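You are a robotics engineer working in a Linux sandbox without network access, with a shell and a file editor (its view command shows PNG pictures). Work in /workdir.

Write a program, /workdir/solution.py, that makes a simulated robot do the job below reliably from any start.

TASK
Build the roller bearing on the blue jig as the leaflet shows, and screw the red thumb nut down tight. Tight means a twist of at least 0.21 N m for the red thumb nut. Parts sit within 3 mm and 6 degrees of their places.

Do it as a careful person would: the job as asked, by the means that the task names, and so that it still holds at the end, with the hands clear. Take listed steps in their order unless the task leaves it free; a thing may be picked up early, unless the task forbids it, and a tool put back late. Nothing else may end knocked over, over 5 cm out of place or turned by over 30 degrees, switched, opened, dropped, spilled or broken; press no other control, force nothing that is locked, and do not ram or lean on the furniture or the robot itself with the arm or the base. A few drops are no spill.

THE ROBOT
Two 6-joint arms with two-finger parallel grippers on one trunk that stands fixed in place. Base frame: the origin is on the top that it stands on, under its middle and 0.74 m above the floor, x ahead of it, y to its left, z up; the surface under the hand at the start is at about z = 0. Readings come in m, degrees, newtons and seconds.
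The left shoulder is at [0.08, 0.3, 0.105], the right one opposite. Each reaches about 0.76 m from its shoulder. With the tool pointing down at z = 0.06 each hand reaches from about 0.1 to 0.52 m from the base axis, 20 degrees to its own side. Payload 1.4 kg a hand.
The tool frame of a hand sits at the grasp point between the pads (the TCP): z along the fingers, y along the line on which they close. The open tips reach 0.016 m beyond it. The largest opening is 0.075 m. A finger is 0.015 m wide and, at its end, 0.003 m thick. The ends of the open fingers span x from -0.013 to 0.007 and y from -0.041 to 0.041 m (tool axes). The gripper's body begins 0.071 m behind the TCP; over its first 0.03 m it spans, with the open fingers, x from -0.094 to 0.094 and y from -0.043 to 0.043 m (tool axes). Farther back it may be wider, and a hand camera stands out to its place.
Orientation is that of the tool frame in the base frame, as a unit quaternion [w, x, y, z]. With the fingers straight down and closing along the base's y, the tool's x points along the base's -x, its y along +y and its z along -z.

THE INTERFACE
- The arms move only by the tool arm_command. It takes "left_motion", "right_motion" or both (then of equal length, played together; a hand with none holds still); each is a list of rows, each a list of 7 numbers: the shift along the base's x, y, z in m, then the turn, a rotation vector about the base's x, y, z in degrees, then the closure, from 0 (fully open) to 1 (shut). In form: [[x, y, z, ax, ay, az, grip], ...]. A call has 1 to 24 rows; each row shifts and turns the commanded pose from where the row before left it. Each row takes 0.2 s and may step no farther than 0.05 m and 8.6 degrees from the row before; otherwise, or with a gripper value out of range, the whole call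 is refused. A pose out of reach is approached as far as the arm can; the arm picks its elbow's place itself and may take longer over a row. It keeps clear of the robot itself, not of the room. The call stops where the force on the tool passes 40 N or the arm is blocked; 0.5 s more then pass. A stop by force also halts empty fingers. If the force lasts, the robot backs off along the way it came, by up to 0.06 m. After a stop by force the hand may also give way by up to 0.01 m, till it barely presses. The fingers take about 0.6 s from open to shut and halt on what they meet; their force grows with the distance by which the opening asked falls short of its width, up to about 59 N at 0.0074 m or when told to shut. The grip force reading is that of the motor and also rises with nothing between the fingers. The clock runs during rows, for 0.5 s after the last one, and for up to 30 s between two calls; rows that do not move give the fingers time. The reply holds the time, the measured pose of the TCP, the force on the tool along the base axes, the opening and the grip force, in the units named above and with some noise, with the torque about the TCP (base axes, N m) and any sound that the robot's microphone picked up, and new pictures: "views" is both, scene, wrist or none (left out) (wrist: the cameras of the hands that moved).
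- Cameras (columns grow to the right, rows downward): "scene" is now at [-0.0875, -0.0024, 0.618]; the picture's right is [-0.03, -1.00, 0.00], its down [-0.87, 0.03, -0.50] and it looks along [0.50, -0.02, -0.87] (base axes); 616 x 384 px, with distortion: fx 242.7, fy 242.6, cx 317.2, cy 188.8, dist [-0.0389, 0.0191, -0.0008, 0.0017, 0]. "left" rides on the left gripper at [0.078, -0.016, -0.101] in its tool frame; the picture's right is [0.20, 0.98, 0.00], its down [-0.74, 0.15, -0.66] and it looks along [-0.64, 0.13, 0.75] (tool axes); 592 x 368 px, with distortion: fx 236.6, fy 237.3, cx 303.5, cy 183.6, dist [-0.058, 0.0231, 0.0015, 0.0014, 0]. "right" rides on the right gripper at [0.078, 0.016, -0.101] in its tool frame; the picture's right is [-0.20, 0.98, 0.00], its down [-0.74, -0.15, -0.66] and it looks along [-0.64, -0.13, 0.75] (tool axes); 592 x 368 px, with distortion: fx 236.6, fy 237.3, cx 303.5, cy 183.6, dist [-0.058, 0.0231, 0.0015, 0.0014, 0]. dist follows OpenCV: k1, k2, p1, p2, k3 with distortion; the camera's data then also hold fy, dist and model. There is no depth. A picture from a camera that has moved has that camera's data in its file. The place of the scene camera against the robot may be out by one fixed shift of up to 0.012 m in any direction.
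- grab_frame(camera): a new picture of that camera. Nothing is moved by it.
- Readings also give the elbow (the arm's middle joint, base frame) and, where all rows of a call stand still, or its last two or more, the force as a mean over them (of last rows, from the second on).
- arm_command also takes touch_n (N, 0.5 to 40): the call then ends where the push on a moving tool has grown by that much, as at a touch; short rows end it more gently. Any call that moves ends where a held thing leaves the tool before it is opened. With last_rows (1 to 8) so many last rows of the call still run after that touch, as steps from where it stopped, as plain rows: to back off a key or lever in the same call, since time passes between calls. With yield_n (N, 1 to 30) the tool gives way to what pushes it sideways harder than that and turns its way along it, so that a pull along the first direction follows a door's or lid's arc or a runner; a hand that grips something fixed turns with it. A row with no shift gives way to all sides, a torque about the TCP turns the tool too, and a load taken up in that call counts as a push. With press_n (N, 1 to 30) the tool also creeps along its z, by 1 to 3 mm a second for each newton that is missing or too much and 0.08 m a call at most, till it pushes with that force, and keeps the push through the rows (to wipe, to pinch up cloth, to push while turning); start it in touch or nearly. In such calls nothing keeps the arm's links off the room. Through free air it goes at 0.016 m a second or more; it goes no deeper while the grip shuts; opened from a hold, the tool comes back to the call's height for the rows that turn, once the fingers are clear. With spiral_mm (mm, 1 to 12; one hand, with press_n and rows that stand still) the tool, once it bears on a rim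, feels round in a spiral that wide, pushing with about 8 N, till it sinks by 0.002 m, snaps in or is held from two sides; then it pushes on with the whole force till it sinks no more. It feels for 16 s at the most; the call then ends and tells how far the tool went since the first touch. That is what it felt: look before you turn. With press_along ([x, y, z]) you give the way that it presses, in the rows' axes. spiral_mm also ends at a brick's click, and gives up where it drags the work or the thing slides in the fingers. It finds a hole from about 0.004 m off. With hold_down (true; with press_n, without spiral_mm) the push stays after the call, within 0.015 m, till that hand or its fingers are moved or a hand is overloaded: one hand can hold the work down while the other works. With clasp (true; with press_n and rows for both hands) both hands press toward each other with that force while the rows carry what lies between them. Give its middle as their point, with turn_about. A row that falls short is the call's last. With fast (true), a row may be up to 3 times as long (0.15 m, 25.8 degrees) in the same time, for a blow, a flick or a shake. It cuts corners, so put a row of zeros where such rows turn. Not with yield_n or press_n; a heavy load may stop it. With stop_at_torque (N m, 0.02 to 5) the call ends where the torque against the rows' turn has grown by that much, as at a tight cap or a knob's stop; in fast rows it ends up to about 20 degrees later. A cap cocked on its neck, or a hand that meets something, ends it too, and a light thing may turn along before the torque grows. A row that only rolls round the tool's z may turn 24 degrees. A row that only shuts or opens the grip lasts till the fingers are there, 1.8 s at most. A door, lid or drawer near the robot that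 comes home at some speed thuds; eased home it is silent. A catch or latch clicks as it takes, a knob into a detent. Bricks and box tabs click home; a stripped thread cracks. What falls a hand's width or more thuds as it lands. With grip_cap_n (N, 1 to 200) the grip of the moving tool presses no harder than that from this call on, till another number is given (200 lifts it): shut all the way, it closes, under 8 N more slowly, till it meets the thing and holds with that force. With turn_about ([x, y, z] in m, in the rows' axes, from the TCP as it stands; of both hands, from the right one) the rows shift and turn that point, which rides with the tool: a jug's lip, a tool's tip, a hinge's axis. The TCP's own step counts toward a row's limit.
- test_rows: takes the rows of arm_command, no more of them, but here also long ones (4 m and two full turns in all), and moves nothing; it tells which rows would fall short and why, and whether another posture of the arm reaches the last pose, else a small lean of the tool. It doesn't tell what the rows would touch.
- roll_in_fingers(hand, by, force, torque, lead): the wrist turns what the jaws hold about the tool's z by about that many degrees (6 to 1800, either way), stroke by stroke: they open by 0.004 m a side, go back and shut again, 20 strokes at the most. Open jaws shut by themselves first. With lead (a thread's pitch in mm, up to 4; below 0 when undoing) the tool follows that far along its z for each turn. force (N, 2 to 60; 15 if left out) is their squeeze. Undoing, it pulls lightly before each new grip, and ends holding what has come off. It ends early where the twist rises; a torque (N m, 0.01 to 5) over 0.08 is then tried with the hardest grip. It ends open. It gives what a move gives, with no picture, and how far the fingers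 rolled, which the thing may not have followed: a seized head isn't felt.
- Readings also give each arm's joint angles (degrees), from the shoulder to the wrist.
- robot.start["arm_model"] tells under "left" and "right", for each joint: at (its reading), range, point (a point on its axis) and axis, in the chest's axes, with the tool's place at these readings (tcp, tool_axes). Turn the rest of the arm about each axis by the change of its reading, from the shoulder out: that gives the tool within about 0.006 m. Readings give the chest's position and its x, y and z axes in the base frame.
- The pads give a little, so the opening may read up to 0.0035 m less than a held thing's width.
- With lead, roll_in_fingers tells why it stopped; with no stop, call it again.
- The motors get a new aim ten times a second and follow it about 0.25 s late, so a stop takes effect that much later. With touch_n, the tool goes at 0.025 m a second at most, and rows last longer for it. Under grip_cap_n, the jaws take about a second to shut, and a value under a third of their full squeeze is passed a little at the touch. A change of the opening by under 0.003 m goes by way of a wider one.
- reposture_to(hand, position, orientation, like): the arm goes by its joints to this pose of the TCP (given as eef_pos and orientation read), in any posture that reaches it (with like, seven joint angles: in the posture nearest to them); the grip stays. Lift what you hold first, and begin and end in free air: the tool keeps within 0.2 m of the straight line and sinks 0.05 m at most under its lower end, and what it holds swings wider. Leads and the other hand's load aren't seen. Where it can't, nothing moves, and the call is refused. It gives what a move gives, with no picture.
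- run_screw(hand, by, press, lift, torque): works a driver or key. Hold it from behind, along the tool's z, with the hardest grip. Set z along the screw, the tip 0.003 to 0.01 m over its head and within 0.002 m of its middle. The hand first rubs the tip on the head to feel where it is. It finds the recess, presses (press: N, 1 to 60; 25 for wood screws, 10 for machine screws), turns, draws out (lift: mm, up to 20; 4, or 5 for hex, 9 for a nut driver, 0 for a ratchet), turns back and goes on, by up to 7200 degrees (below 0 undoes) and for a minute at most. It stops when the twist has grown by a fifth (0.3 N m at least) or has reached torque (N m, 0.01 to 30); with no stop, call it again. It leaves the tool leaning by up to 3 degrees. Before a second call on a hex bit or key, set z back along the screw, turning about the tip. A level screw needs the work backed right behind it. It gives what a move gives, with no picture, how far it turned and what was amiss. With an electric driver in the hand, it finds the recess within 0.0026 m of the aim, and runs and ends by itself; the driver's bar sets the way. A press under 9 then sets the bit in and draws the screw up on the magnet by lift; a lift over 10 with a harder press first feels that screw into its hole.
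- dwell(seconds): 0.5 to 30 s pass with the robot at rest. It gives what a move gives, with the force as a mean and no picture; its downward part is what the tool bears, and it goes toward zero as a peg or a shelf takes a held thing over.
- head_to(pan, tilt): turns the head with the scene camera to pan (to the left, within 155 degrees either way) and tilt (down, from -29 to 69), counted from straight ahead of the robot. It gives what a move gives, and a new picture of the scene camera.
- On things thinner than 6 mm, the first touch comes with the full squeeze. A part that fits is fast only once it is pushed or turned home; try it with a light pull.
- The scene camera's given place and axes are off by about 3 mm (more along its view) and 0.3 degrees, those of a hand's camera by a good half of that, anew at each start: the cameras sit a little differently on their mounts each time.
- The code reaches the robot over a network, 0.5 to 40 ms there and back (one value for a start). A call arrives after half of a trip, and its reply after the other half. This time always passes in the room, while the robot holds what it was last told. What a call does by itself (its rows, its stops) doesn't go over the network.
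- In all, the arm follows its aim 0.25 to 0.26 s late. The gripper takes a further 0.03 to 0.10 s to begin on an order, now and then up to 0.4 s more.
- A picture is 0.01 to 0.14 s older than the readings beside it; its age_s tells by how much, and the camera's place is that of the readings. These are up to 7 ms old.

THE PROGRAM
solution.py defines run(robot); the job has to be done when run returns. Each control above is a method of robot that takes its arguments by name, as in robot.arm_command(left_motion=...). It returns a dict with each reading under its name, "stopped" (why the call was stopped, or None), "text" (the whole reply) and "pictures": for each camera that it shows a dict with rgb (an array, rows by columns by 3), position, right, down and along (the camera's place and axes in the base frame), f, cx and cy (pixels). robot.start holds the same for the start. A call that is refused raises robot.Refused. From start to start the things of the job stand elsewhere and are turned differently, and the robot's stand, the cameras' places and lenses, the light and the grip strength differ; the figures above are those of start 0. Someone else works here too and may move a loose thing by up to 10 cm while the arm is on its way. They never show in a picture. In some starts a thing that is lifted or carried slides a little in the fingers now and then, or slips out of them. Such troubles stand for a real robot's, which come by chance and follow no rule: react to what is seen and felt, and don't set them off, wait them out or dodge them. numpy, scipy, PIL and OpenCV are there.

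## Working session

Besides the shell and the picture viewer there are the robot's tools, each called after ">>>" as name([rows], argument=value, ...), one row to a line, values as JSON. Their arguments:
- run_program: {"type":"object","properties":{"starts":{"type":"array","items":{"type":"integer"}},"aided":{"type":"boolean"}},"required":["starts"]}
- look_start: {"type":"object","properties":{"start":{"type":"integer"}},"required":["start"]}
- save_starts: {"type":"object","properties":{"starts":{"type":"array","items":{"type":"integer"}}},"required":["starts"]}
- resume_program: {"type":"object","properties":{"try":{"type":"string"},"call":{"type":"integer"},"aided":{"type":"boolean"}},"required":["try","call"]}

Start 0 reads:
time_s: 0.0
left_eef_pos: [0.3976, 0.2939, 0.1123]
left_orientation: [-0.004, -0.003, 1.0, -0.005]
left_ft_force: [0.5, 0.0, 0.6]
left_ft_torque: [0.05, 0.02, -0.01]
left_gripper_width: 0.075
left_finger_force: 0.1
left_joint angles: [0.6, 25.0, 0.0, 76.9, 78.6, 89.4, 0.9]
left_elbow: [0.1935, 0.2975, 0.3434]
right_eef_pos: [0.3985, -0.294, 0.1211]
right_orientation: [-0.009, 0.005, 1.0, 0.005]
right_ft_force: [-0.5, -0.3, -0.1]
right_ft_torque: [0.0, 0.03, 0.02]
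right_gripper_width: 0.0748
right_finger_force: 0.1
right_joint angles: [0.5, 25.9, 0.0, 73.8, 81.4, 89.4, 1.1]
right_elbow: [0.1931, -0.2978, 0.3438]
chest position: [0.0001, -0.0002, 0.1052]
chest axes: [[1.0, 0.0, 0.0], [0.0, 1.0, 0.0], [0.0, 0.0, 1.0]]
head pan, tilt: [-1.9, 60.1]
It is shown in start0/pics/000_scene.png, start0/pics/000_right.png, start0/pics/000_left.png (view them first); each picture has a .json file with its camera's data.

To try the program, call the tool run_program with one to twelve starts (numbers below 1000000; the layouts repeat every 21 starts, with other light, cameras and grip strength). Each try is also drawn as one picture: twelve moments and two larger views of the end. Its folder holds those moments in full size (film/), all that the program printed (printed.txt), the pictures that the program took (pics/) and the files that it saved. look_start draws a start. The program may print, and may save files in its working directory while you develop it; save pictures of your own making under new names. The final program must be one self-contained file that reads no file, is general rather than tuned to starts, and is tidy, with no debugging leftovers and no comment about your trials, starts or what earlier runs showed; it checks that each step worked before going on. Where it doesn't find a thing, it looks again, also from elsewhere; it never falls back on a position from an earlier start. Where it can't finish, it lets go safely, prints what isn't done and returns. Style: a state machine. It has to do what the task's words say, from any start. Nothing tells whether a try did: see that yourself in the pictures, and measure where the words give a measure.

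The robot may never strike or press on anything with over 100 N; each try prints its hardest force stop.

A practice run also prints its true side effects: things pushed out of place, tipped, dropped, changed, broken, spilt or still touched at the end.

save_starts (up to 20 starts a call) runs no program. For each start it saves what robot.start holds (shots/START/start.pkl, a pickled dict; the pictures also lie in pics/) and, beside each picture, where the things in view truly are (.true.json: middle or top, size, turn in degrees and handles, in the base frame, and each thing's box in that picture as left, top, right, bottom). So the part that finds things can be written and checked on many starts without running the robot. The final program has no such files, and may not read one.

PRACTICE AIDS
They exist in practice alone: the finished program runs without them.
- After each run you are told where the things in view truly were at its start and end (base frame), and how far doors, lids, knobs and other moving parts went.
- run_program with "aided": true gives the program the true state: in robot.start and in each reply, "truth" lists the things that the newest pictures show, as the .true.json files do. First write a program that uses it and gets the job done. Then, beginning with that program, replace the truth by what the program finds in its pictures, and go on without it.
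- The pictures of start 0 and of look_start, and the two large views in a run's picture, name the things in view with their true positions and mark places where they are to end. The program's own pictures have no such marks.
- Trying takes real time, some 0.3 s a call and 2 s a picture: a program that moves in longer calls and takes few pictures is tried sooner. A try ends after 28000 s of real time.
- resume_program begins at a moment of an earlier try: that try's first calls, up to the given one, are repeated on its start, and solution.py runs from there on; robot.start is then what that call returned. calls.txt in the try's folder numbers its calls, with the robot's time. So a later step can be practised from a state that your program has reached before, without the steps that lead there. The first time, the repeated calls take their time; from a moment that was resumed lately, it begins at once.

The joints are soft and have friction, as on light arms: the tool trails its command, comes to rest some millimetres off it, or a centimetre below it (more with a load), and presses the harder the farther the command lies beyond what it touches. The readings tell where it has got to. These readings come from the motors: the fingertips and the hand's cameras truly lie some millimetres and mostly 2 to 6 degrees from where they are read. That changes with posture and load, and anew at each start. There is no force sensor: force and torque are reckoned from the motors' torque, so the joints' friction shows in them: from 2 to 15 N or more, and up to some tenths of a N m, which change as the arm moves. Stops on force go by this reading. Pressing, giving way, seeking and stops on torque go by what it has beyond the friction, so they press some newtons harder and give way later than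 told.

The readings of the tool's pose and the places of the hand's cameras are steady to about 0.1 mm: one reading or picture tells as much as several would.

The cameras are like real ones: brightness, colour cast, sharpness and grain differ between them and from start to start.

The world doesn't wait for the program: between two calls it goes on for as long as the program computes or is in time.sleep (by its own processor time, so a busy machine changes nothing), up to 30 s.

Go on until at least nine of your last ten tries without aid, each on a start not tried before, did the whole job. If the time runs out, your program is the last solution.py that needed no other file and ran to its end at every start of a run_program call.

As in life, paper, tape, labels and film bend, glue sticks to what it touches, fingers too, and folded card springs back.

```bash
cd /workdir; ls -laR . | head -50; cat start0/pics/*.json; nproc; python3 -c "import cv2, scipy, numpy; print(cv2.__version__, scipy.__version__, numpy.__version__)"
```

```text
.:
total 16
drwxr-xr-x  4 agent agent 4096 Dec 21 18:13 .
drwxr-xr-x 22 root  root  4096 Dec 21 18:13 ..
drwxr-xr-x  2 agent agent 4096 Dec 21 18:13 pics
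drwxr-xr-x  3 agent agent 4096 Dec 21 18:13 start0

./pics:
total 8
drwxr-xr-x 2 agent agent 4096 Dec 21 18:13 .
drwxr-xr-x 4 agent agent 4096 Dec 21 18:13 ..

./start0:
total 12
drwxr-xr-x 3 agent agent 4096 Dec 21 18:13 .
drwxr-xr-x 4 agent agent 4096 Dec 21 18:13 ..
drwxr-xr-x 2 agent agent 4096 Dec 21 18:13 pics

./start0/pics:
total 856
drwxr-xr-x 2 agent agent   4096 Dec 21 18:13 .
drwxr-xr-x 3 agent agent   4096 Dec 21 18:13 ..
-rw-r--r-- 1 agent agent    276 Jan  1  1970 000_left.json
-rw-r--r-- 1 agent agent 258861 Jan  1  1970 000_left.png
-rw-r--r-- 1 agent agent    277 Jan  1  1970 000_right.json
-rw-r--r-- 1 agent agent 250823 Jan  1  1970 000_right.png
-rw-r--r-- 1 agent agent    279 Jan  1  1970 000_scene.json
-rw-r--r-- 1 agent agent 339893 Jan  1  1970 000_scene.png
{"position": [0.3211, 0.2778, 0.2137], "right": [-0.2071, 0.9783, -0.0087], "down": [0.7435, 0.1632, 0.6485], "along": [0.6358, 0.1278, -0.7612], "f": 236.6, "cx": 303.5, "cy": 183.6, "fy": 237.3, "dist": [-0.058, 0.0231, 0.0015, 0.0014, 0], "model": "radial", "age_s": 0.042}{"position": [0.3228, -0.2786, 0.2236], "right": [0.2141, 0.9768, 0.0067], "down": [0.7485, -0.1685, 0.6415], "along": [0.6277, -0.1323, -0.7671], "f": 236.6, "cx": 303.5, "cy": 183.6, "fy": 237.3, "dist": [-0.058, 0.0231, 0.0015, 0.0014, 0], "model": "radial", "age_s": 0.054}{"position": [-0.0875, -0.0024, 0.618], "right": [-0.0326, -0.9995, 0.0], "down": [-0.8668, 0.0282, -0.4979], "along": [0.4976, -0.0162, -0.8672], "f": 242.7, "cx": 317.2, "cy": 188.8, "fy": 242.6, "dist": [-0.0389, 0.0191, -0.0008, 0.0017, 0], "model": "radial", "age_s": 0.031}2
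4.12.0 1.16.1 2.3.5
```

View /workdir/start0/pics/000_scene.png

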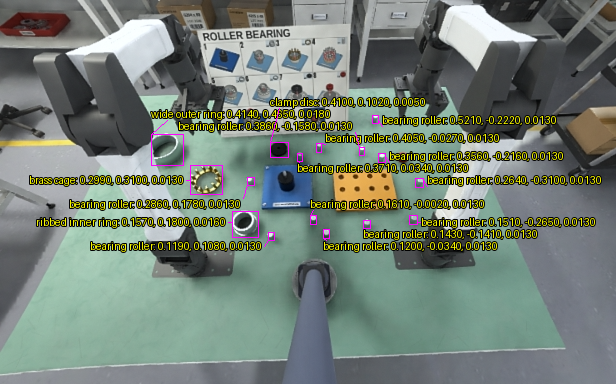

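View /workdir/start0/pics/000_right.png

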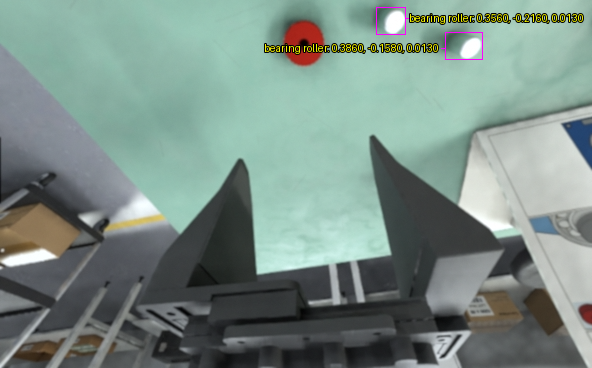

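View /workdir/start0/pics/000_left.png

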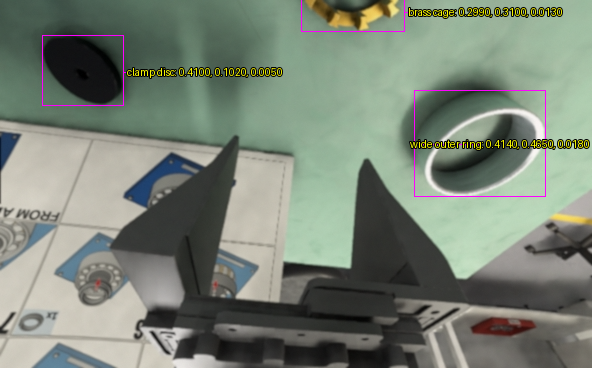

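>>> save_starts(starts=[0,1,2,3,4,5,6,7,8,9,10,11,12,13,14,15,16,17,18,19])

```text
shots/0: start.pkl, pics/000_scene.true.json, pics/000_right.true.json, pics/000_left.true.json
shots/1: start.pkl, pics/000_scene.true.json, pics/000_right.true.json, pics/000_left.true.json
shots/2: start.pkl, pics/000_scene.true.json, pics/000_right.true.json, pics/000_left.true.json
shots/3: start.pkl, pics/000_scene.true.json, pics/000_right.true.json, pics/000_left.true.json
shots/4: start.pkl, pics/000_scene.true.json, pics/000_right.true.json, pics/000_left.true.json
shots/5: start.pkl, pics/000_scene.true.json, pics/000_right.true.json, pics/000_left.true.json
shots/6: start.pkl, pics/000_scene.true.json, pics/000_right.true.json, pics/000_left.true.json
shots/7: start.pkl, pics/000_scene.true.json, pics/000_right.true.json, pics/000_left.true.json
shots/8: start.pkl, pics/000_scene.true.json, pics/000_right.true.json, pics/000_left.true.json
shots/9: start.pkl, pics/000_scene.true.json, pics/000_right.true.json, pics/000_left.true.json
shots/10: start.pkl, pics/000_scene.true.json, pics/000_right.true.json, pics/000_left.true.json
shots/11: start.pkl, pics/000_scene.true.json, pics/000_right.true.json, pics/000_left.true.json
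shots/12: start.pkl, pics/000_scene.true.json, pics/000_right.true.json, pics/000_left.true.json
shots/13: start.pkl, pics/000_scene.true.json, pics/000_right.true.json, pics/000_left.true.json
shots/14: start.pkl, pics/000_scene.true.json, pics/000_right.true.json, pics/000_left.true.json
shots/15: start.pkl, pics/000_scene.true.json, pics/000_right.true.json, pics/000_left.true.json
shots/16: start.pkl, pics/000_scene.true.json, pics/000_right.true.json, pics/000_left.true.json
shots/17: start.pkl, pics/000_scene.true.json, pics/000_right.true.json, pics/000_left.true.json
shots/18: start.pkl, pics/000_scene.true.json, pics/000_right.true.json, pics/000_left.true.json
shots/19: start.pkl, pics/000_scene.true.json, pics/000_right.true.json, pics/000_left.true.json
```

>>> look_start(start=1)

```text
time_s: 0.0
left_eef_pos: [0.3968, 0.2937, 0.1123]
left_orientation: [-0.007, -0.002, 1.0, -0.006]
left_ft_force: [-2.0, 0.6, 0.5]
left_ft_torque: [0.0, -0.01, -0.01]
left_gripper_width: 0.0748
left_finger_force: 0.1
left_joint angles: [0.6, 25.1, 0.0, 77.0, 78.7, 89.3, 0.8]
left_elbow: [0.1919, 0.2989, 0.3426]
right_eef_pos: [0.399, -0.2939, 0.1213]
right_orientation: [-0.009, 0.003, 1.0, 0.006]
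right_ft_force: [0.1, 0.3, 0.1]
right_ft_torque: [-0.02, -0.02, 0.01]
right_gripper_width: 0.075
right_finger_force: 0.1
right_joint angles: [0.5, 26.0, 0.0, 73.6, 81.4, 89.3, 1.0]
right_elbow: [0.1964, -0.2978, 0.3446]
chest position: [-0.0, -0.0, 0.105]
chest axes: [[1.0, 0.0, 0.0], [0.0, 1.0, 0.0], [0.0, 0.0, 1.0]]
head pan, tilt: [16.8, 51.9]
pictures: runs/002_start1/pics/000_scene.png, runs/002_start1/pics/000_right.png, runs/002_start1/pics/000_left.png
```

```bash
cd /workdir; ls shots/0 shots/0/pics runs runs/*; cat shots/0/pics/000_scene.true.json; echo; python3 -c "
import pickle,pprint
d=pickle.load(open('shots/0/start.pkl','rb'))
for k,v in d.items():
    if k=='pictures':
        for c,p in v.items(): print(c,{a:(b if a!='rgb' else b.shape) for a,b in p.items()})
    else: print(k,':',v)
"
```

```text
runs:
002_start1

runs/002_start1:
pics

shots/0:
pics
start.pkl

shots/0/pics:
000_left.json
000_left.png
000_left.true.json
000_right.json
000_right.png
000_right.true.json
000_scene.json
000_scene.png
000_scene.true.json
{"time_s": 0.0, "things": [{"name": "bearing roller", "centre": [0.371, 0.034, 0.013], "size": [0.015, 0.015, 0.025], "yaw": -11.0, "tilt": 0, "foot_top_z": [0.0, 0.025], "box": [297, 153, 302, 161]}, {"name": "bearing roller", "centre": [0.405, -0.027, 0.013], "size": [0.015, 0.015, 0.025], "yaw": 166.0, "tilt": 0, "foot_top_z": [0.0, 0.025], "box": [316, 143, 321, 152]}, {"name": "bearing roller", "centre": [0.161, -0.002, 0.013], "size": [0.015, 0.015, 0.025], "yaw": 150.0, "tilt": 0, "foot_top_z": [0.0, 0.025], "box": [310, 215, 316, 224]}, {"name": "bearing roller", "centre": [0.151, -0.265, 0.013], "size": [0.015, 0.015, 0.025], "yaw": 159.0, "tilt": 0, "foot_top_z": [0.0, 0.025], "box": [409, 215, 417, 224]}, {"name": "bearing roller",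 "centre": [0.386, -0.158, 0.013], "size": [0.015, 0.015, 0.025], "yaw": 7.0, "tilt": 0, "foot_top_z": [0.0, 0.025], "box": [359, 147, 364, 155]}, {"name": "bearing roller", "centre": [0.286, 0.178, 0.013], "size": [0.015, 0.015, 0.025], "yaw": -119.0, "tilt": 0, "foot_top_z": [0.0, 0.025], "box": [247, 177, 254, 185]}, {"name": "bearing roller", "centre": [0.143, -0.141, 0.013], "size": [0.015, 0.015, 0.025], "yaw": 156.0, "tilt": 0, "foot_top_z": [0.0, 0.025], "box": [363, 220, 370, 228]}, {"name": "bearing roller", "centre": [0.356, -0.216, 0.013], "size": [0.015, 0.015, 0.025], "yaw": -36.0, "tilt": 0, "foot_top_z": [0.0, 0.025], "box": [378, 153, 385, 162]}, {"name": "bearing roller", "centre": [0.521, -0.222, 0.013], "size": [0.015, 0.015, 0.025], "yaw": 149.0, "tilt": 0, "foot_top_z": [0.0, 0.025], "box": [372, 115, 378, 123]}, {"name": "bearing roller", "centre": [0.12, -0.034, 0.013], "size": [0.015, 0.015, 0.025], "yaw": 118.0, "tilt": 0, "foot_top_z": [0.0, 0.025], "box": [323, 229, 329, 238]}, {"name": "bearing roller", "centre": [0.264, -0.31, 0.013], "size": [0.015, 0.015, 0.025], "yaw": -114.0, "tilt": 0, "foot_top_z": [0.0, 0.025], "box": [415, 178, 423, 187]}, {"name": "bearing roller", "centre": [0.119, 0.108, 0.013], "size": [0.015, 0.015, 0.025], "yaw": -142.0, "tilt": 0, "foot_top_z": [0.0, 0.025], "box": [268, 232, 274, 240]}, {"name": "ribbed inner ring", "centre": [0.157, 0.18, 0.016], "size": [0.065, 0.065, 0.031], "yaw": 170.0, "tilt": 0, "foot_top_z": [0.0, 0.031], "box": [232, 211, 258, 237]}, {"name": "brass cage", "centre": [0.299, 0.31, 0.013], "size": [0.083, 0.083, 0.027], "yaw": 5.0, "tilt": 0, "foot_top_z": [0.0, 0.027], "box": [190, 165, 222, 194]}, {"name": "wide outer ring", "centre": [0.414, 0.465, 0.018], "size": [0.1, 0.1, 0.036],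 "yaw": -38.0, "tilt": 0, "foot_top_z": [0.0, 0.036], "box": [151, 134, 183, 165]}, {"name": "clamp disc", "centre": [0.41, 0.102, 0.005], "size": [0.054, 0.054, 0.01], "yaw": -79.0, "tilt": 0, "foot_top_z": [0.0, 0.01], "box": [270, 142, 288, 157]}]}
stopped : None
text : time_s: 0.0
left_eef_pos: [0.3976, 0.2939, 0.1123]
left_orientation: [-0.004, -0.003, 1.0, -0.005]
left_ft_force: [0.5, 0.0, 0.6]
left_ft_torque: [0.05, 0.02, -0.01]
left_gripper_width: 0.075
left_finger_force: 0.1
left_joint angles: [0.6, 25.0, 0.0, 76.9, 78.6, 89.4, 0.9]
left_elbow: [0.1935, 0.2975, 0.3434]
right_eef_pos: [0.3985, -0.294, 0.1211]
right_orientation: [-0.009, 0.005, 1.0, 0.005]
right_ft_force: [-0.5, -0.3, -0.1]
right_ft_torque: [0.0, 0.03, 0.02]
right_gripper_width: 0.0748
right_finger_force: 0.1
right_joint angles: [0.5, 25.9, 0.0, 73.8, 81.4, 89.4, 1.1]
right_elbow: [0.1931, -0.2978, 0.3438]
chest position: [0.0001, -0.0002, 0.1052]
chest axes: [[1.0, 0.0, 0.0], [0.0, 1.0, 0.0], [0.0, 0.0, 1.0]]
head pan, tilt: [-1.9, 60.1]
time_s : 0.0
left_eef_pos : [0.3976, 0.2939, 0.1123]
left_orientation : [-0.004, -0.003, 1.0, -0.005]
left_ft_force : [0.5, 0.0, 0.6]
left_ft_torque : [0.05, 0.02, -0.01]
left_gripper_width : 0.075
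left_finger_force : 0.1
left_joint angles : [0.6, 25.0, 0.0, 76.9, 78.6, 89.4, 0.9]
left_elbow : [0.1935, 0.2975, 0.3434]
right_eef_pos : [0.3985, -0.294, 0.1211]
right_orientation : [-0.009, 0.005, 1.0, 0.005]
right_ft_force : [-0.5, -0.3, -0.1]
right_ft_torque : [0.0, 0.03, 0.02]
right_gripper_width : 0.0748
right_finger_force : 0.1
right_joint angles : [0.5, 25.9, 0.0, 73.8, 81.4, 89.4, 1.1]
right_elbow : [0.1931, -0.2978, 0.3438]
chest position : [0.0001, -0.0002, 0.1052]
chest axes : [[1.0, 0.0, 0.0], [0.0, 1.0, 0.0], [0.0, 0.0, 1.0]]
head pan, tilt : [-1.9, 60.1]
scene {'position': array([-0.0875, -0.0024,  0.618 ]), 'right': array([-0.0326, -0.9995,  0.    ]), 'down': array([-0.8668,  0.0282, -0.4979]), 'along': array([ 0.4976, -0.0162, -0.8672]), 'f': 242.7, 'cx': 317.2, 'cy': 188.8, 'fy': 242.6, 'dist': array([-0.0389,  0.0191, -0.0008,  0.0017,  0.    ]), 'model': 'radial', 'age_s': 0.031, 'rgb': (384, 616, 3)}
right {'position': array([ 0.3228, -0.2786,  0.2236]), 'right': array([0.2141, 0.9768, 0.0067]), 'down': array([ 0.7485, -0.1685,  0.6415]), 'along': array([ 0.6277, -0.1323, -0.7671]), 'f': 236.6, 'cx': 303.5, 'cy': 183.6, 'fy': 237.3, 'dist': array([-0.058 ,  0.0231,  0.0015,  0.0014,  0.    ]), 'model': 'radial', 'age_s': 0.054, 'rgb': (368, 592, 3)}
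left {'position': array([0.3211, 0.2778, 0.2137]), 'right': array([-0.2071,  0.9783, -0.0087]), 'down': array([0.7435, 0.1632, 0.6485]), 'along': array([ 0.6358,  0.1278, -0.7612]), 'f': 236.6, 'cx': 303.5, 'cy': 183.6, 'fy': 237.3, 'dist': array([-0.058 ,  0.0231,  0.0015,  0.0014,  0.    ]), 'model': 'radial', 'age_s': 0.042, 'rgb': (368, 592, 3)}
arm_model : {'left': {'at': [0.61, 25.04, 0.0, 76.86, 78.59, 89.4, 0.91], 'range': [[-148.0, 173.0], [-88.0, 118.0], [0.0, 0.0], [2.0, 175.0], [-88.0, 88.0], [2.0, 178.0], [-118.0, 118.0]], 'point': [[0.06, 0.3, -0.0409], [0.08, 0.2998, 0.0], [0.08, 0.2998, 0.0], [0.1917, 0.2986, 0.2392], [0.4438, 0.2959, 0.2474], [0.4827, 0.2955, 0.1731], [0.4429, 0.2955, 0.1381]], 'axis': [[0.0, 0.0, -1.0], [0.0107, 0.9999, 0.0], [0.0, 0.0, 0.0], [0.0107, 0.9999, 0.0], [0.0107, 0.9999, 0.0], [0.9999, -0.0107, -0.0086], [0.0087, 0.0105, 0.9999]], 'slides': [False, False, False, False, False, False, False], 'tcp': [0.3977, 0.2939, 0.0075], 'tool_axes': [[-1.0, -0.0052, 0.0088], [-0.0052, 0.9999, -0.0104], [-0.0087, -0.0105, -0.9999]]}, 'right': {'at': [0.54, 25.88, 0.0, 73.79, 81.35, 89.36, 1.13], 'range': [[-148.0, 173.0], [-88.0, 118.0], [0.0, 0.0], [2.0, 175.0], [-88.0, 88.0], [2.0, 178.0], [-118.0, 118.0]], 'point': [[0.06, -0.3, -0.0409], [0.08, -0.2998, 0.0], [0.08, -0.2998, 0.0], [0.1952, -0.2987, 0.2375], [0.4468, -0.2963, 0.2555], [0.485, -0.296, 0.1808], [0.4449, -0.296, 0.1462]], 'axis': [[0.0, 0.0, 1.0], [-0.0094, 1.0, 0.0], [0.0, 0.0, 0.0], [-0.0094, 1.0, 0.0], [-0.0094, 1.0, 0.0], [-0.9998, -0.0094, 0.018], [-0.0181, 0.011, -0.9998]], 'slides': [False, False, False, False, False, False, False], 'tcp': [0.3985, -0.2941, 0.0161], 'tool_axes': [[-0.9998, 0.0103, 0.0183], [0.0105, 0.9999, 0.0108], [-0.0181, 0.011, -0.9998]]}}
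```

View /workdir/runs/002_start1/pics/000_scene.png

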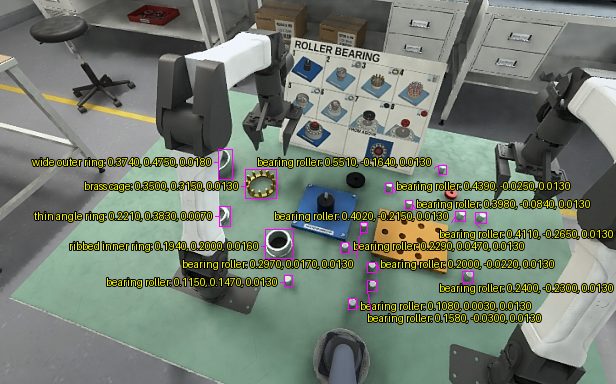

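```bash
cd /workdir; mkdir -p v; python3 -c "
import cv2, json, numpy as np
im=cv2.imread('shots/1/pics/000_scene.png')
cv2.imwrite('v/a.png',cv2.resize(im[20:330,180:520],None,fx=4,fy=4,interpolation=cv2.INTER_CUBIC))
ims=[cv2.imread(f'shots/{i}/pics/000_scene.png') for i in range(12)]
cv2.imwrite('v/b.png',np.vstack([np.hstack(ims[i:i+3]) for i in range(0,12,3)]))
for i in range(20):
    th={}
    rs=[]
    for c in ['scene','left','right']:
        for t in json.load(open(f'shots/{i}/pics/000_{c}.true.json'))['things']:
            if t['name']=='bearing roller':
                if tuple(t['centre']) not in rs: rs.append(tuple(t['centre']))
            else: th[t['name']]=t
    print(i,len(rs),{k:(v['centre'][:2],v['size']) for k,v in th.items()})
"
```

```text
0 12 {'ribbed inner ring': ([0.157, 0.18], [0.065, 0.065, 0.031]), 'brass cage': ([0.299, 0.31], [0.083, 0.083, 0.027]), 'wide outer ring': ([0.414, 0.465], [0.1, 0.1, 0.036]), 'clamp disc': ([0.41, 0.102], [0.054, 0.054, 0.01])}
1 12 {'ribbed inner ring': ([0.194, 0.2], [0.065, 0.065, 0.031]), 'brass cage': ([0.35, 0.315], [0.083, 0.083, 0.027]), 'wide outer ring': ([0.374, 0.475], [0.1, 0.1, 0.036]), 'thin angle ring': ([0.221, 0.383], [0.065, 0.065, 0.014])}
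2 12 {'ribbed inner ring': ([0.183, 0.17], [0.065, 0.065, 0.031]), 'brass cage': ([0.172, -0.04], [0.083, 0.083, 0.027]), 'wide outer ring': ([0.382, 0.097], [0.1, 0.1, 0.036]), 'thin angle ring': ([0.385, -0.046], [0.065, 0.065, 0.014])}
3 12 {'ribbed inner ring': ([0.449, 0.027], [0.065, 0.065, 0.031]), 'brass cage': ([0.238, 0.233], [0.083, 0.083, 0.027]), 'wide outer ring': ([0.309, 0.375], [0.1, 0.1, 0.036]), 'clamp disc': ([0.383, 0.23], [0.054, 0.054, 0.01])}
4 12 {'ribbed inner ring': ([0.383, 0.487], [0.065, 0.065, 0.031]), 'brass cage': ([0.535, 0.123], [0.083, 0.083, 0.027]), 'wide outer ring': ([0.618, 0.423], [0.1, 0.1, 0.036]), 'thin angle ring': ([0.319, 0.357], [0.065, 0.065, 0.014])}
5 12 {'ribbed inner ring': ([0.18, 0.252], [0.065, 0.065, 0.031]), 'brass cage': ([0.365, 0.276], [0.083, 0.083, 0.027]), 'wide outer ring': ([0.389, 0.431], [0.1, 0.1, 0.036]), 'thin angle ring': ([0.16, 0.453], [0.065, 0.065, 0.014])}
6 12 {'ribbed inner ring': ([0.241, 0.259], [0.065, 0.065, 0.031]), 'brass cage': ([0.371, 0.263], [0.083, 0.083, 0.027]), 'wide outer ring': ([0.464, 0.434], [0.1, 0.1, 0.036]), 'thin angle ring': ([0.28, 0.398], [0.065, 0.065, 0.014])}
7 12 {'ribbed inner ring': ([0.126, -0.023], [0.065, 0.065, 0.031]), 'brass cage': ([0.394, 0.308], [0.083, 0.083, 0.027]), 'wide outer ring': ([0.245, 0.382], [0.1, 0.1, 0.036]), 'thin angle ring': ([0.058, 0.17], [0.065, 0.065, 0.014])}
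8 12 {'ribbed inner ring': ([0.626, 0.06], [0.065, 0.065, 0.031]), 'brass cage': ([0.543, -0.209], [0.083, 0.083, 0.027]), 'wide outer ring': ([0.802, -0.09], [0.1, 0.1, 0.036]), 'thin angle ring': ([0.748, 0.12], [0.065, 0.065, 0.014])}
9 12 {'ribbed inner ring': ([0.437, 0.187], [0.065, 0.065, 0.031]), 'brass cage': ([0.322, 0.441], [0.083, 0.083, 0.027]), 'wide outer ring': ([0.046, 0.493], [0.1, 0.1, 0.036]), 'thin angle ring': ([0.437, 0.349], [0.065, 0.065, 0.014])}
10 12 {'brass cage': ([0.386, 0.387], [0.083, 0.083, 0.027]), 'wide outer ring': ([0.466, 0.531], [0.1, 0.1, 0.036]), 'thin angle ring': ([0.226, 0.552], [0.065, 0.065, 0.014]), 'clamp disc': ([0.194, 0.23], [0.054, 0.054, 0.01])}
11 12 {'ribbed inner ring': ([0.402, 0.247], [0.065, 0.065, 0.031]), 'brass cage': ([0.181, 0.083], [0.083, 0.083, 0.027]), 'wide outer ring': ([0.344, 0.429], [0.1, 0.1, 0.036]), 'thin angle ring': ([0.174, 0.262], [0.065, 0.065, 0.014])}
12 12 {'ribbed inner ring': ([0.249, 0.269], [0.065, 0.065, 0.031]), 'brass cage': ([0.067, 0.152], [0.083, 0.083, 0.027]), 'wide outer ring': ([0.213, 0.39], [0.1, 0.1, 0.036]), 'thin angle ring': ([0.401, 0.234], [0.065, 0.065, 0.014])}
13 12 {'ribbed inner ring': ([0.314, 0.483], [0.065, 0.065, 0.031]), 'brass cage': ([0.162, 0.16], [0.083, 0.083, 0.027]), 'wide outer ring': ([0.455, 0.564], [0.1, 0.1, 0.036]), 'thin angle ring': ([0.129, 0.475], [0.065, 0.065, 0.014])}
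14 12 {'ribbed inner ring': ([0.609, 0.2], [0.065, 0.065, 0.031]), 'brass cage': ([0.356, 0.3], [0.083, 0.083, 0.027]), 'wide outer ring': ([0.674, 0.395], [0.1, 0.1, 0.036]), 'thin angle ring': ([0.406, 0.487], [0.065, 0.065, 0.014])}
15 12 {'ribbed inner ring': ([0.236, 0.309], [0.065, 0.065, 0.031]), 'brass cage': ([0.132, 0.162], [0.083, 0.083, 0.027]), 'wide outer ring': ([0.448, 0.474], [0.1, 0.1, 0.036]), 'thin angle ring': ([0.291, 0.462], [0.065, 0.065, 0.014])}
16 12 {'ribbed inner ring': ([0.175, -0.042], [0.065, 0.065, 0.031]), 'brass cage': ([0.388, 0.194], [0.083, 0.083, 0.027]), 'wide outer ring': ([0.404, 0.399], [0.1, 0.1, 0.036]), 'thin angle ring': ([0.235, 0.292], [0.065, 0.065, 0.014])}
17 12 {'ribbed inner ring': ([0.262, 0.293], [0.065, 0.065, 0.031]), 'brass cage': ([0.441, -0.045], [0.083, 0.083, 0.027]), 'wide outer ring': ([0.41, 0.285], [0.1, 0.1, 0.036]), 'thin angle ring': ([0.318, 0.434], [0.065, 0.065, 0.014])}
18 12 {'ribbed inner ring': ([0.188, 0.361], [0.065, 0.065, 0.031]), 'brass cage': ([0.346, 0.32], [0.083, 0.083, 0.027]), 'wide outer ring': ([0.38, 0.51], [0.1, 0.1, 0.036]), 'thin angle ring': ([0.097, 0.461], [0.065, 0.065, 0.014])}
19 12 {'ribbed inner ring': ([0.447, 0.078], [0.065, 0.065, 0.031]), 'brass cage': ([0.333, 0.254], [0.083, 0.083, 0.027]), 'wide outer ring': ([0.345, 0.384], [0.1, 0.1, 0.036]), 'clamp disc': ([0.47, -0.147], [0.054, 0.054, 0.01])}
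```

View /workdir/v/a.png

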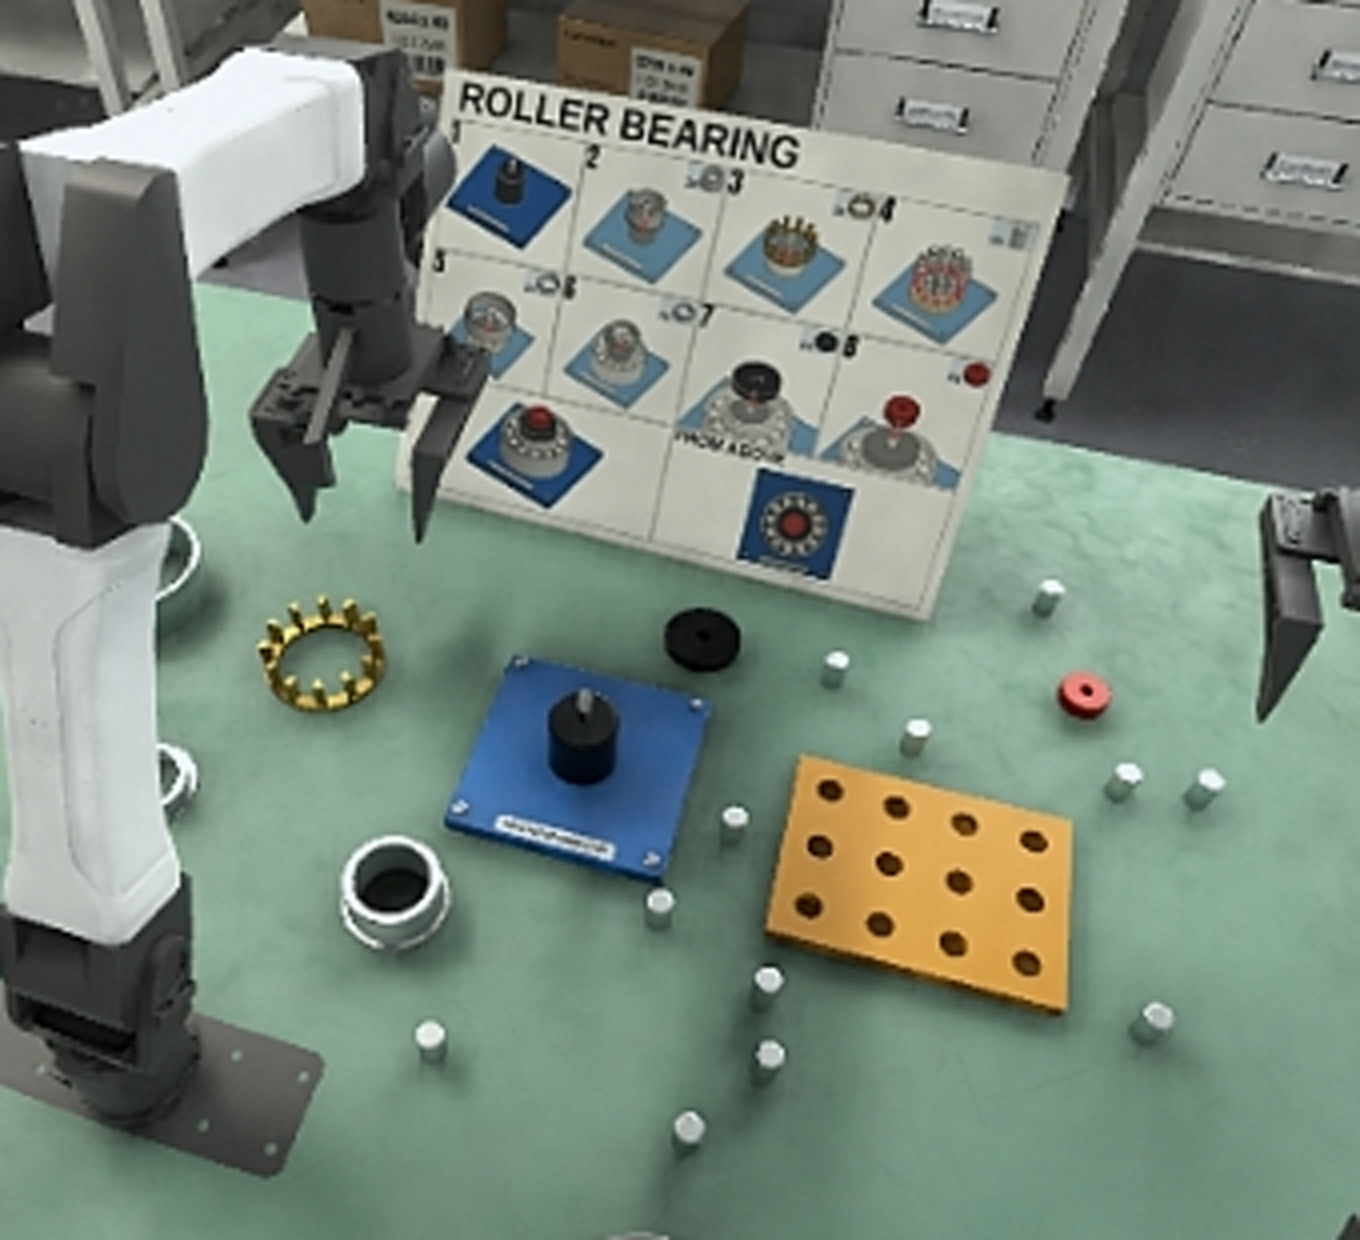

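View /workdir/v/b.png

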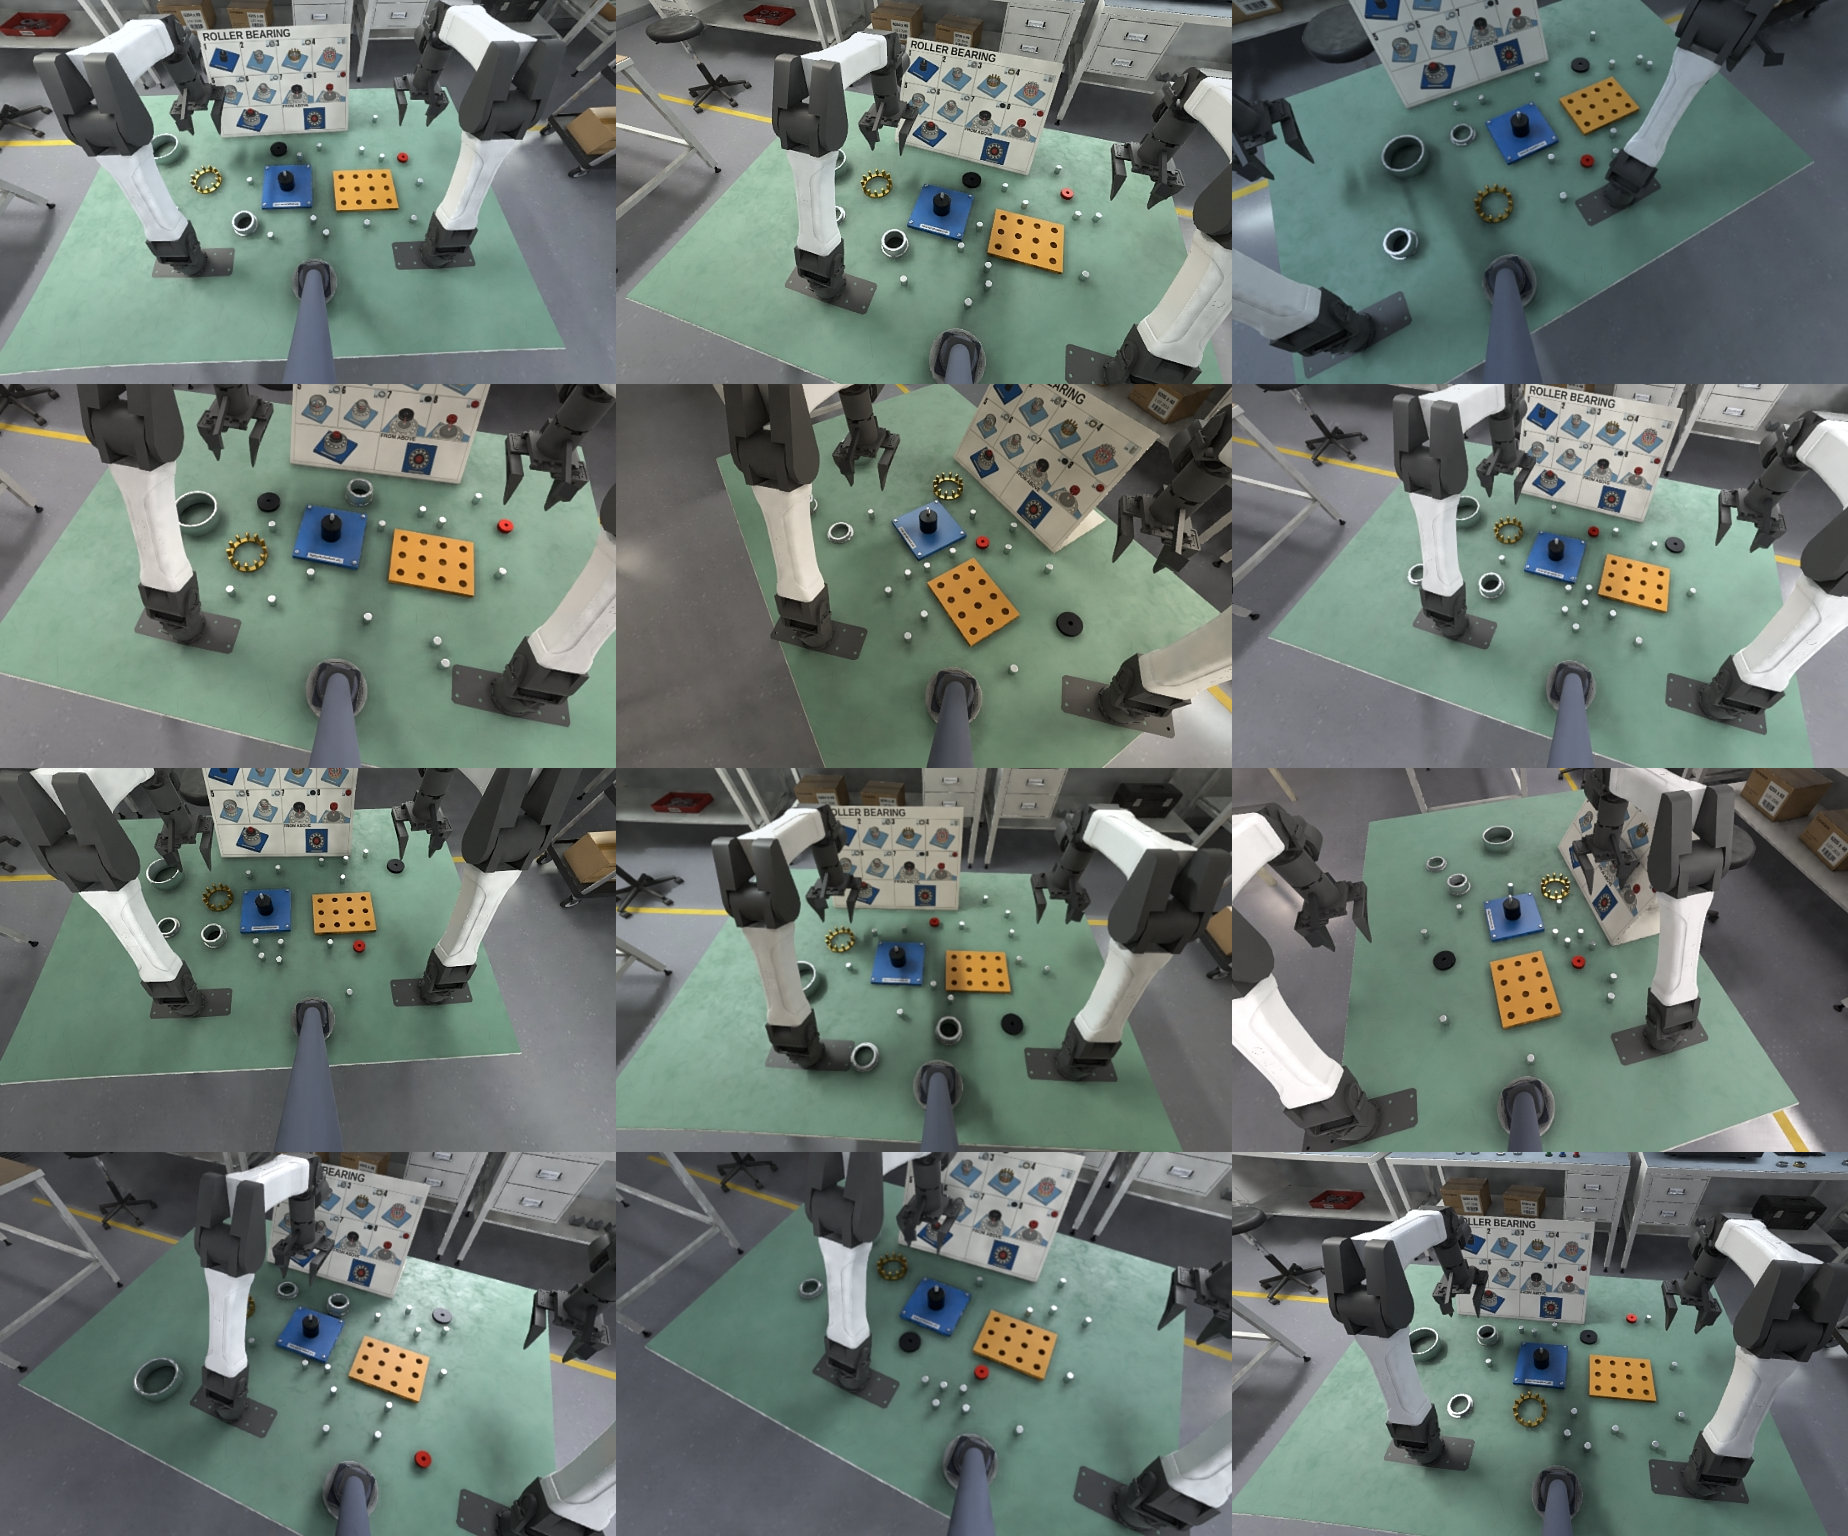

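>>> save_starts(starts=[20,21,22,23,25,29,35,42])

```text
shots/20: start.pkl, pics/000_scene.true.json, pics/000_right.true.json, pics/000_left.true.json
shots/21: start.pkl, pics/000_scene.true.json, pics/000_right.true.json, pics/000_left.true.json
shots/22: start.pkl, pics/000_scene.true.json, pics/000_right.true.json, pics/000_left.true.json
shots/23: start.pkl, pics/000_scene.true.json, pics/000_right.true.json, pics/000_left.true.json
shots/25: start.pkl, pics/000_scene.true.json, pics/000_right.true.json, pics/000_left.true.json
shots/29: start.pkl, pics/000_scene.true.json, pics/000_right.true.json, pics/000_left.true.json
shots/35: start.pkl, pics/000_scene.true.json, pics/000_right.true.json, pics/000_left.true.json
shots/42: start.pkl, pics/000_scene.true.json, pics/000_right.true.json, pics/000_left.true.json
```

```bash
cd /workdir; python3 -c "
import cv2, json, numpy as np
ims=[cv2.imread(f'shots/{i}/pics/000_scene.png') for i in [12,13,14,15,16,17,18,19,20,21,23,29]]
cv2.imwrite('v/b.png',np.vstack([np.hstack(ims[i:i+3]) for i in range(0,12,3)]))
import pickle
for i in list(range(21))+[21,22,23,25,29,35,42]:
    d=pickle.load(open(f'shots/{i}/start.pkl','rb'))
    print(i,d['left_eef_pos'],d['right_eef_pos'],d['head pan, tilt'],d['pictures']['scene']['position'],d['pictures']['scene']['f'],d['pictures']['left']['f'],d['pictures']['left']['rgb'].shape, d['chest position'])
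"; which gcc g++ cc; python3 -c "import numba" ; python3 -c "import torch"; python3 -c "import mujoco"; pip list 2>/dev/null; free -g
```

```text
0 [0.3976, 0.2939, 0.1123] [0.3985, -0.294, 0.1211] [-1.9, 60.1] [-0.0875 -0.0024  0.618 ] 242.7 236.6 (368, 592, 3) [0.0001, -0.0002, 0.1052]
1 [0.3968, 0.2937, 0.1123] [0.399, -0.2939, 0.1213] [16.8, 51.9] [-0.081   0.0239  0.629 ] 285.6 236.6 (368, 592, 3) [-0.0, -0.0, 0.105]
2 [0.3975, 0.293, 0.1147] [0.1872, -0.6307, 0.1161] [-28.4, 64.9] [-0.102  -0.0313  0.6122] 288.3 236.6 (368, 592, 3) [0.0001, -0.0, 0.105]
3 [0.3982, 0.2932, 0.1166] [0.3985, -0.2935, 0.1239] [12.3, 61.9] [-0.0916  0.0148  0.6157] 332.9 236.6 (368, 592, 3) [-0.0001, 0.0001, 0.1051]
4 [0.3976, 0.2933, 0.1155] [0.3058, -0.2954, 0.124] [13.5, 59.4] [-0.0886  0.0172  0.619 ] 300.2 236.6 (368, 592, 3) [-0.0, 0.0, 0.1051]
5 [0.3974, 0.2935, 0.1122] [0.3985, -0.2943, 0.1216] [16.7, 58.7] [-0.0888  0.0213  0.6198] 265.4 236.6 (368, 592, 3) [0.0, -0.0, 0.105]
6 [0.3971, 0.294, 0.1127] [0.3986, -0.2932, 0.1214] [-3.0, 66.5] [-0.0965 -0.0033  0.6104] 248.1 236.6 (368, 592, 3) [0.0001, -0.0001, 0.105]
7 [0.3979, 0.2938, 0.1036] [0.3972, -0.2934, 0.1227] [1.9, 55.5] [-0.0817  0.0026  0.6242] 256.3 236.6 (368, 592, 3) [0.0001, -0.0001, 0.105]
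8 [0.3982, 0.2927, 0.1152] [0.3978, -0.2929, 0.1226] [-15.6, 56.4] [-0.0856 -0.0207  0.6228] 300.0 236.6 (368, 592, 3) [-0.0, -0.0, 0.105]
9 [0.3978, 0.2928, 0.1123] [0.3983, -0.2938, 0.1214] [23.2, 55.3] [-0.0878  0.031   0.6243] 283.8 236.6 (368, 592, 3) [0.0001, 0.0002, 0.1049]
10 [0.398, 0.2938, 0.114] [0.3976, -0.2943, 0.1213] [25.3, 60.2] [-0.0946  0.0309  0.6179] 291.2 236.6 (368, 592, 3) [-0.0, -0.0, 0.1051]
11 [0.3944, 0.2934, 0.1154] [0.3981, -0.2934, 0.1213] [6.0, 51.7] [-0.0775  0.0087  0.6295] 258.5 236.6 (368, 592, 3) [0.0, -0.0002, 0.105]
12 [0.3985, 0.2933, 0.1112] [0.3977, -0.2948, 0.1245] [20.9, 61.5] [-0.0941  0.0252  0.6162] 304.0 236.6 (368, 592, 3) [-0.0001, -0.0001, 0.1049]
13 [0.3983, 0.293, 0.1127] [0.3984, -0.2936, 0.1218] [23.3, 58.7] [-0.0917  0.0294  0.6198] 329.3 236.6 (368, 592, 3) [-0.0002, -0.0001, 0.105]
14 [0.3987, 0.2928, 0.1163] [0.3061, -0.2942, 0.1248] [13.7, 60.0] [-0.0894  0.0172  0.6181] 338.6 236.6 (368, 592, 3) [0.0001, -0.0, 0.1049]
15 [0.3979, 0.2923, 0.1128] [0.3986, -0.2935, 0.1216] [6.8, 54.6] [-0.0811  0.0095  0.6254] 295.0 236.6 (368, 592, 3) [0.0001, -0.0, 0.105]
16 [0.3987, 0.2937, 0.1127] [0.3975, -0.2939, 0.1213] [2.2, 60.9] [-0.0885  0.0027  0.6171] 313.5 236.6 (368, 592, 3) [0.0001, -0.0, 0.1049]
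17 [0.3979, 0.2929, 0.1119] [0.3985, -0.2936, 0.1208] [9.6, 59.5] [-0.0877  0.0122  0.6188] 261.2 236.6 (368, 592, 3) [0.0001, 0.0, 0.1051]
18 [0.3981, 0.293, 0.1153] [0.3976, -0.2936, 0.1232] [19.2, 56.0] [-0.0866  0.0255  0.6234] 250.4 236.6 (368, 592, 3) [-0.0001, -0.0, 0.105]
19 [0.3977, 0.2935, 0.1133] [0.3996, -0.2933, 0.1218] [9.4, 62.7] [-0.092   0.0113  0.6148] 308.3 236.6 (368, 592, 3) [0.0001, -0.0, 0.105]
20 [0.3978, 0.2935, 0.1138] [0.3983, -0.2954, 0.1218] [4.4, 60.7] [-0.0884  0.0055  0.6173] 287.1 236.6 (368, 592, 3) [0.0, -0.0001, 0.1051]
21 [0.3979, 0.2938, 0.1125] [0.3988, -0.2939, 0.1214] [12.7, 51.8] [-0.0793  0.0182  0.6293] 307.7 236.6 (368, 592, 3) [0.0001, -0.0, 0.1049]
22 [0.3971, 0.2934, 0.1122] [0.399, -0.2937, 0.1213] [16.1, 55.5] [-0.0847  0.0218  0.6241] 250.4 236.6 (368, 592, 3) [-0.0, -0.0, 0.1052]
23 [0.3971, 0.2927, 0.115] [0.1875, -0.6305, 0.1159] [-10.7, 63.3] [-0.0931 -0.0126  0.6141] 284.2 236.6 (368, 592, 3) [0.0, 0.0001, 0.1051]
25 [0.3978, 0.2932, 0.1155] [0.3058, -0.2955, 0.1237] [22.1, 60.9] [-0.0938  0.0269  0.617 ] 326.7 236.6 (368, 592, 3) [-0.0001, 0.0001, 0.105]
29 [0.398, 0.2929, 0.115] [0.3976, -0.2929, 0.1228] [-9.6, 57.8] [-0.0856 -0.0126  0.621 ] 309.5 236.6 (368, 592, 3) [0.0001, 0.0001, 0.1051]
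35 [0.3984, 0.2929, 0.1162] [0.3059, -0.2944, 0.1251] [28.6, 57.0] [-0.0928  0.0367  0.6221] 242.5 236.6 (368, 592, 3) [-0.0001, -0.0002, 0.105]
42 [0.3975, 0.2937, 0.1126] [0.3987, -0.2943, 0.1212] [13.8, 57.8] [-0.0867  0.018   0.6211] 299.1 236.6 (368, 592, 3) [-0.0002, -0.0002, 0.1051]
               total        used        free      shared  buff/cache   available
Mem:               3           0           3           0           0           3
Swap:              0           0           0which: no gcc in (/usr/local/sbin:/usr/local/bin:/usr/sbin:/usr/bin:/sbin:/bin)
which: no g++ in (/usr/local/sbin:/usr/local/bin:/usr/sbin:/usr/bin:/sbin:/bin)
which: no cc in (/usr/local/sbin:/usr/local/bin:/usr/sbin:/usr/bin:/sbin:/bin)
Traceback (most recent call last):
  File "<string>", line 1, in <module>
    import numba
ModuleNotFoundError: No module named 'numba'
Traceback (most recent call last):
  File "<string>", line 1, in <module>
    import torch
ModuleNotFoundError: No module named 'torch'
```

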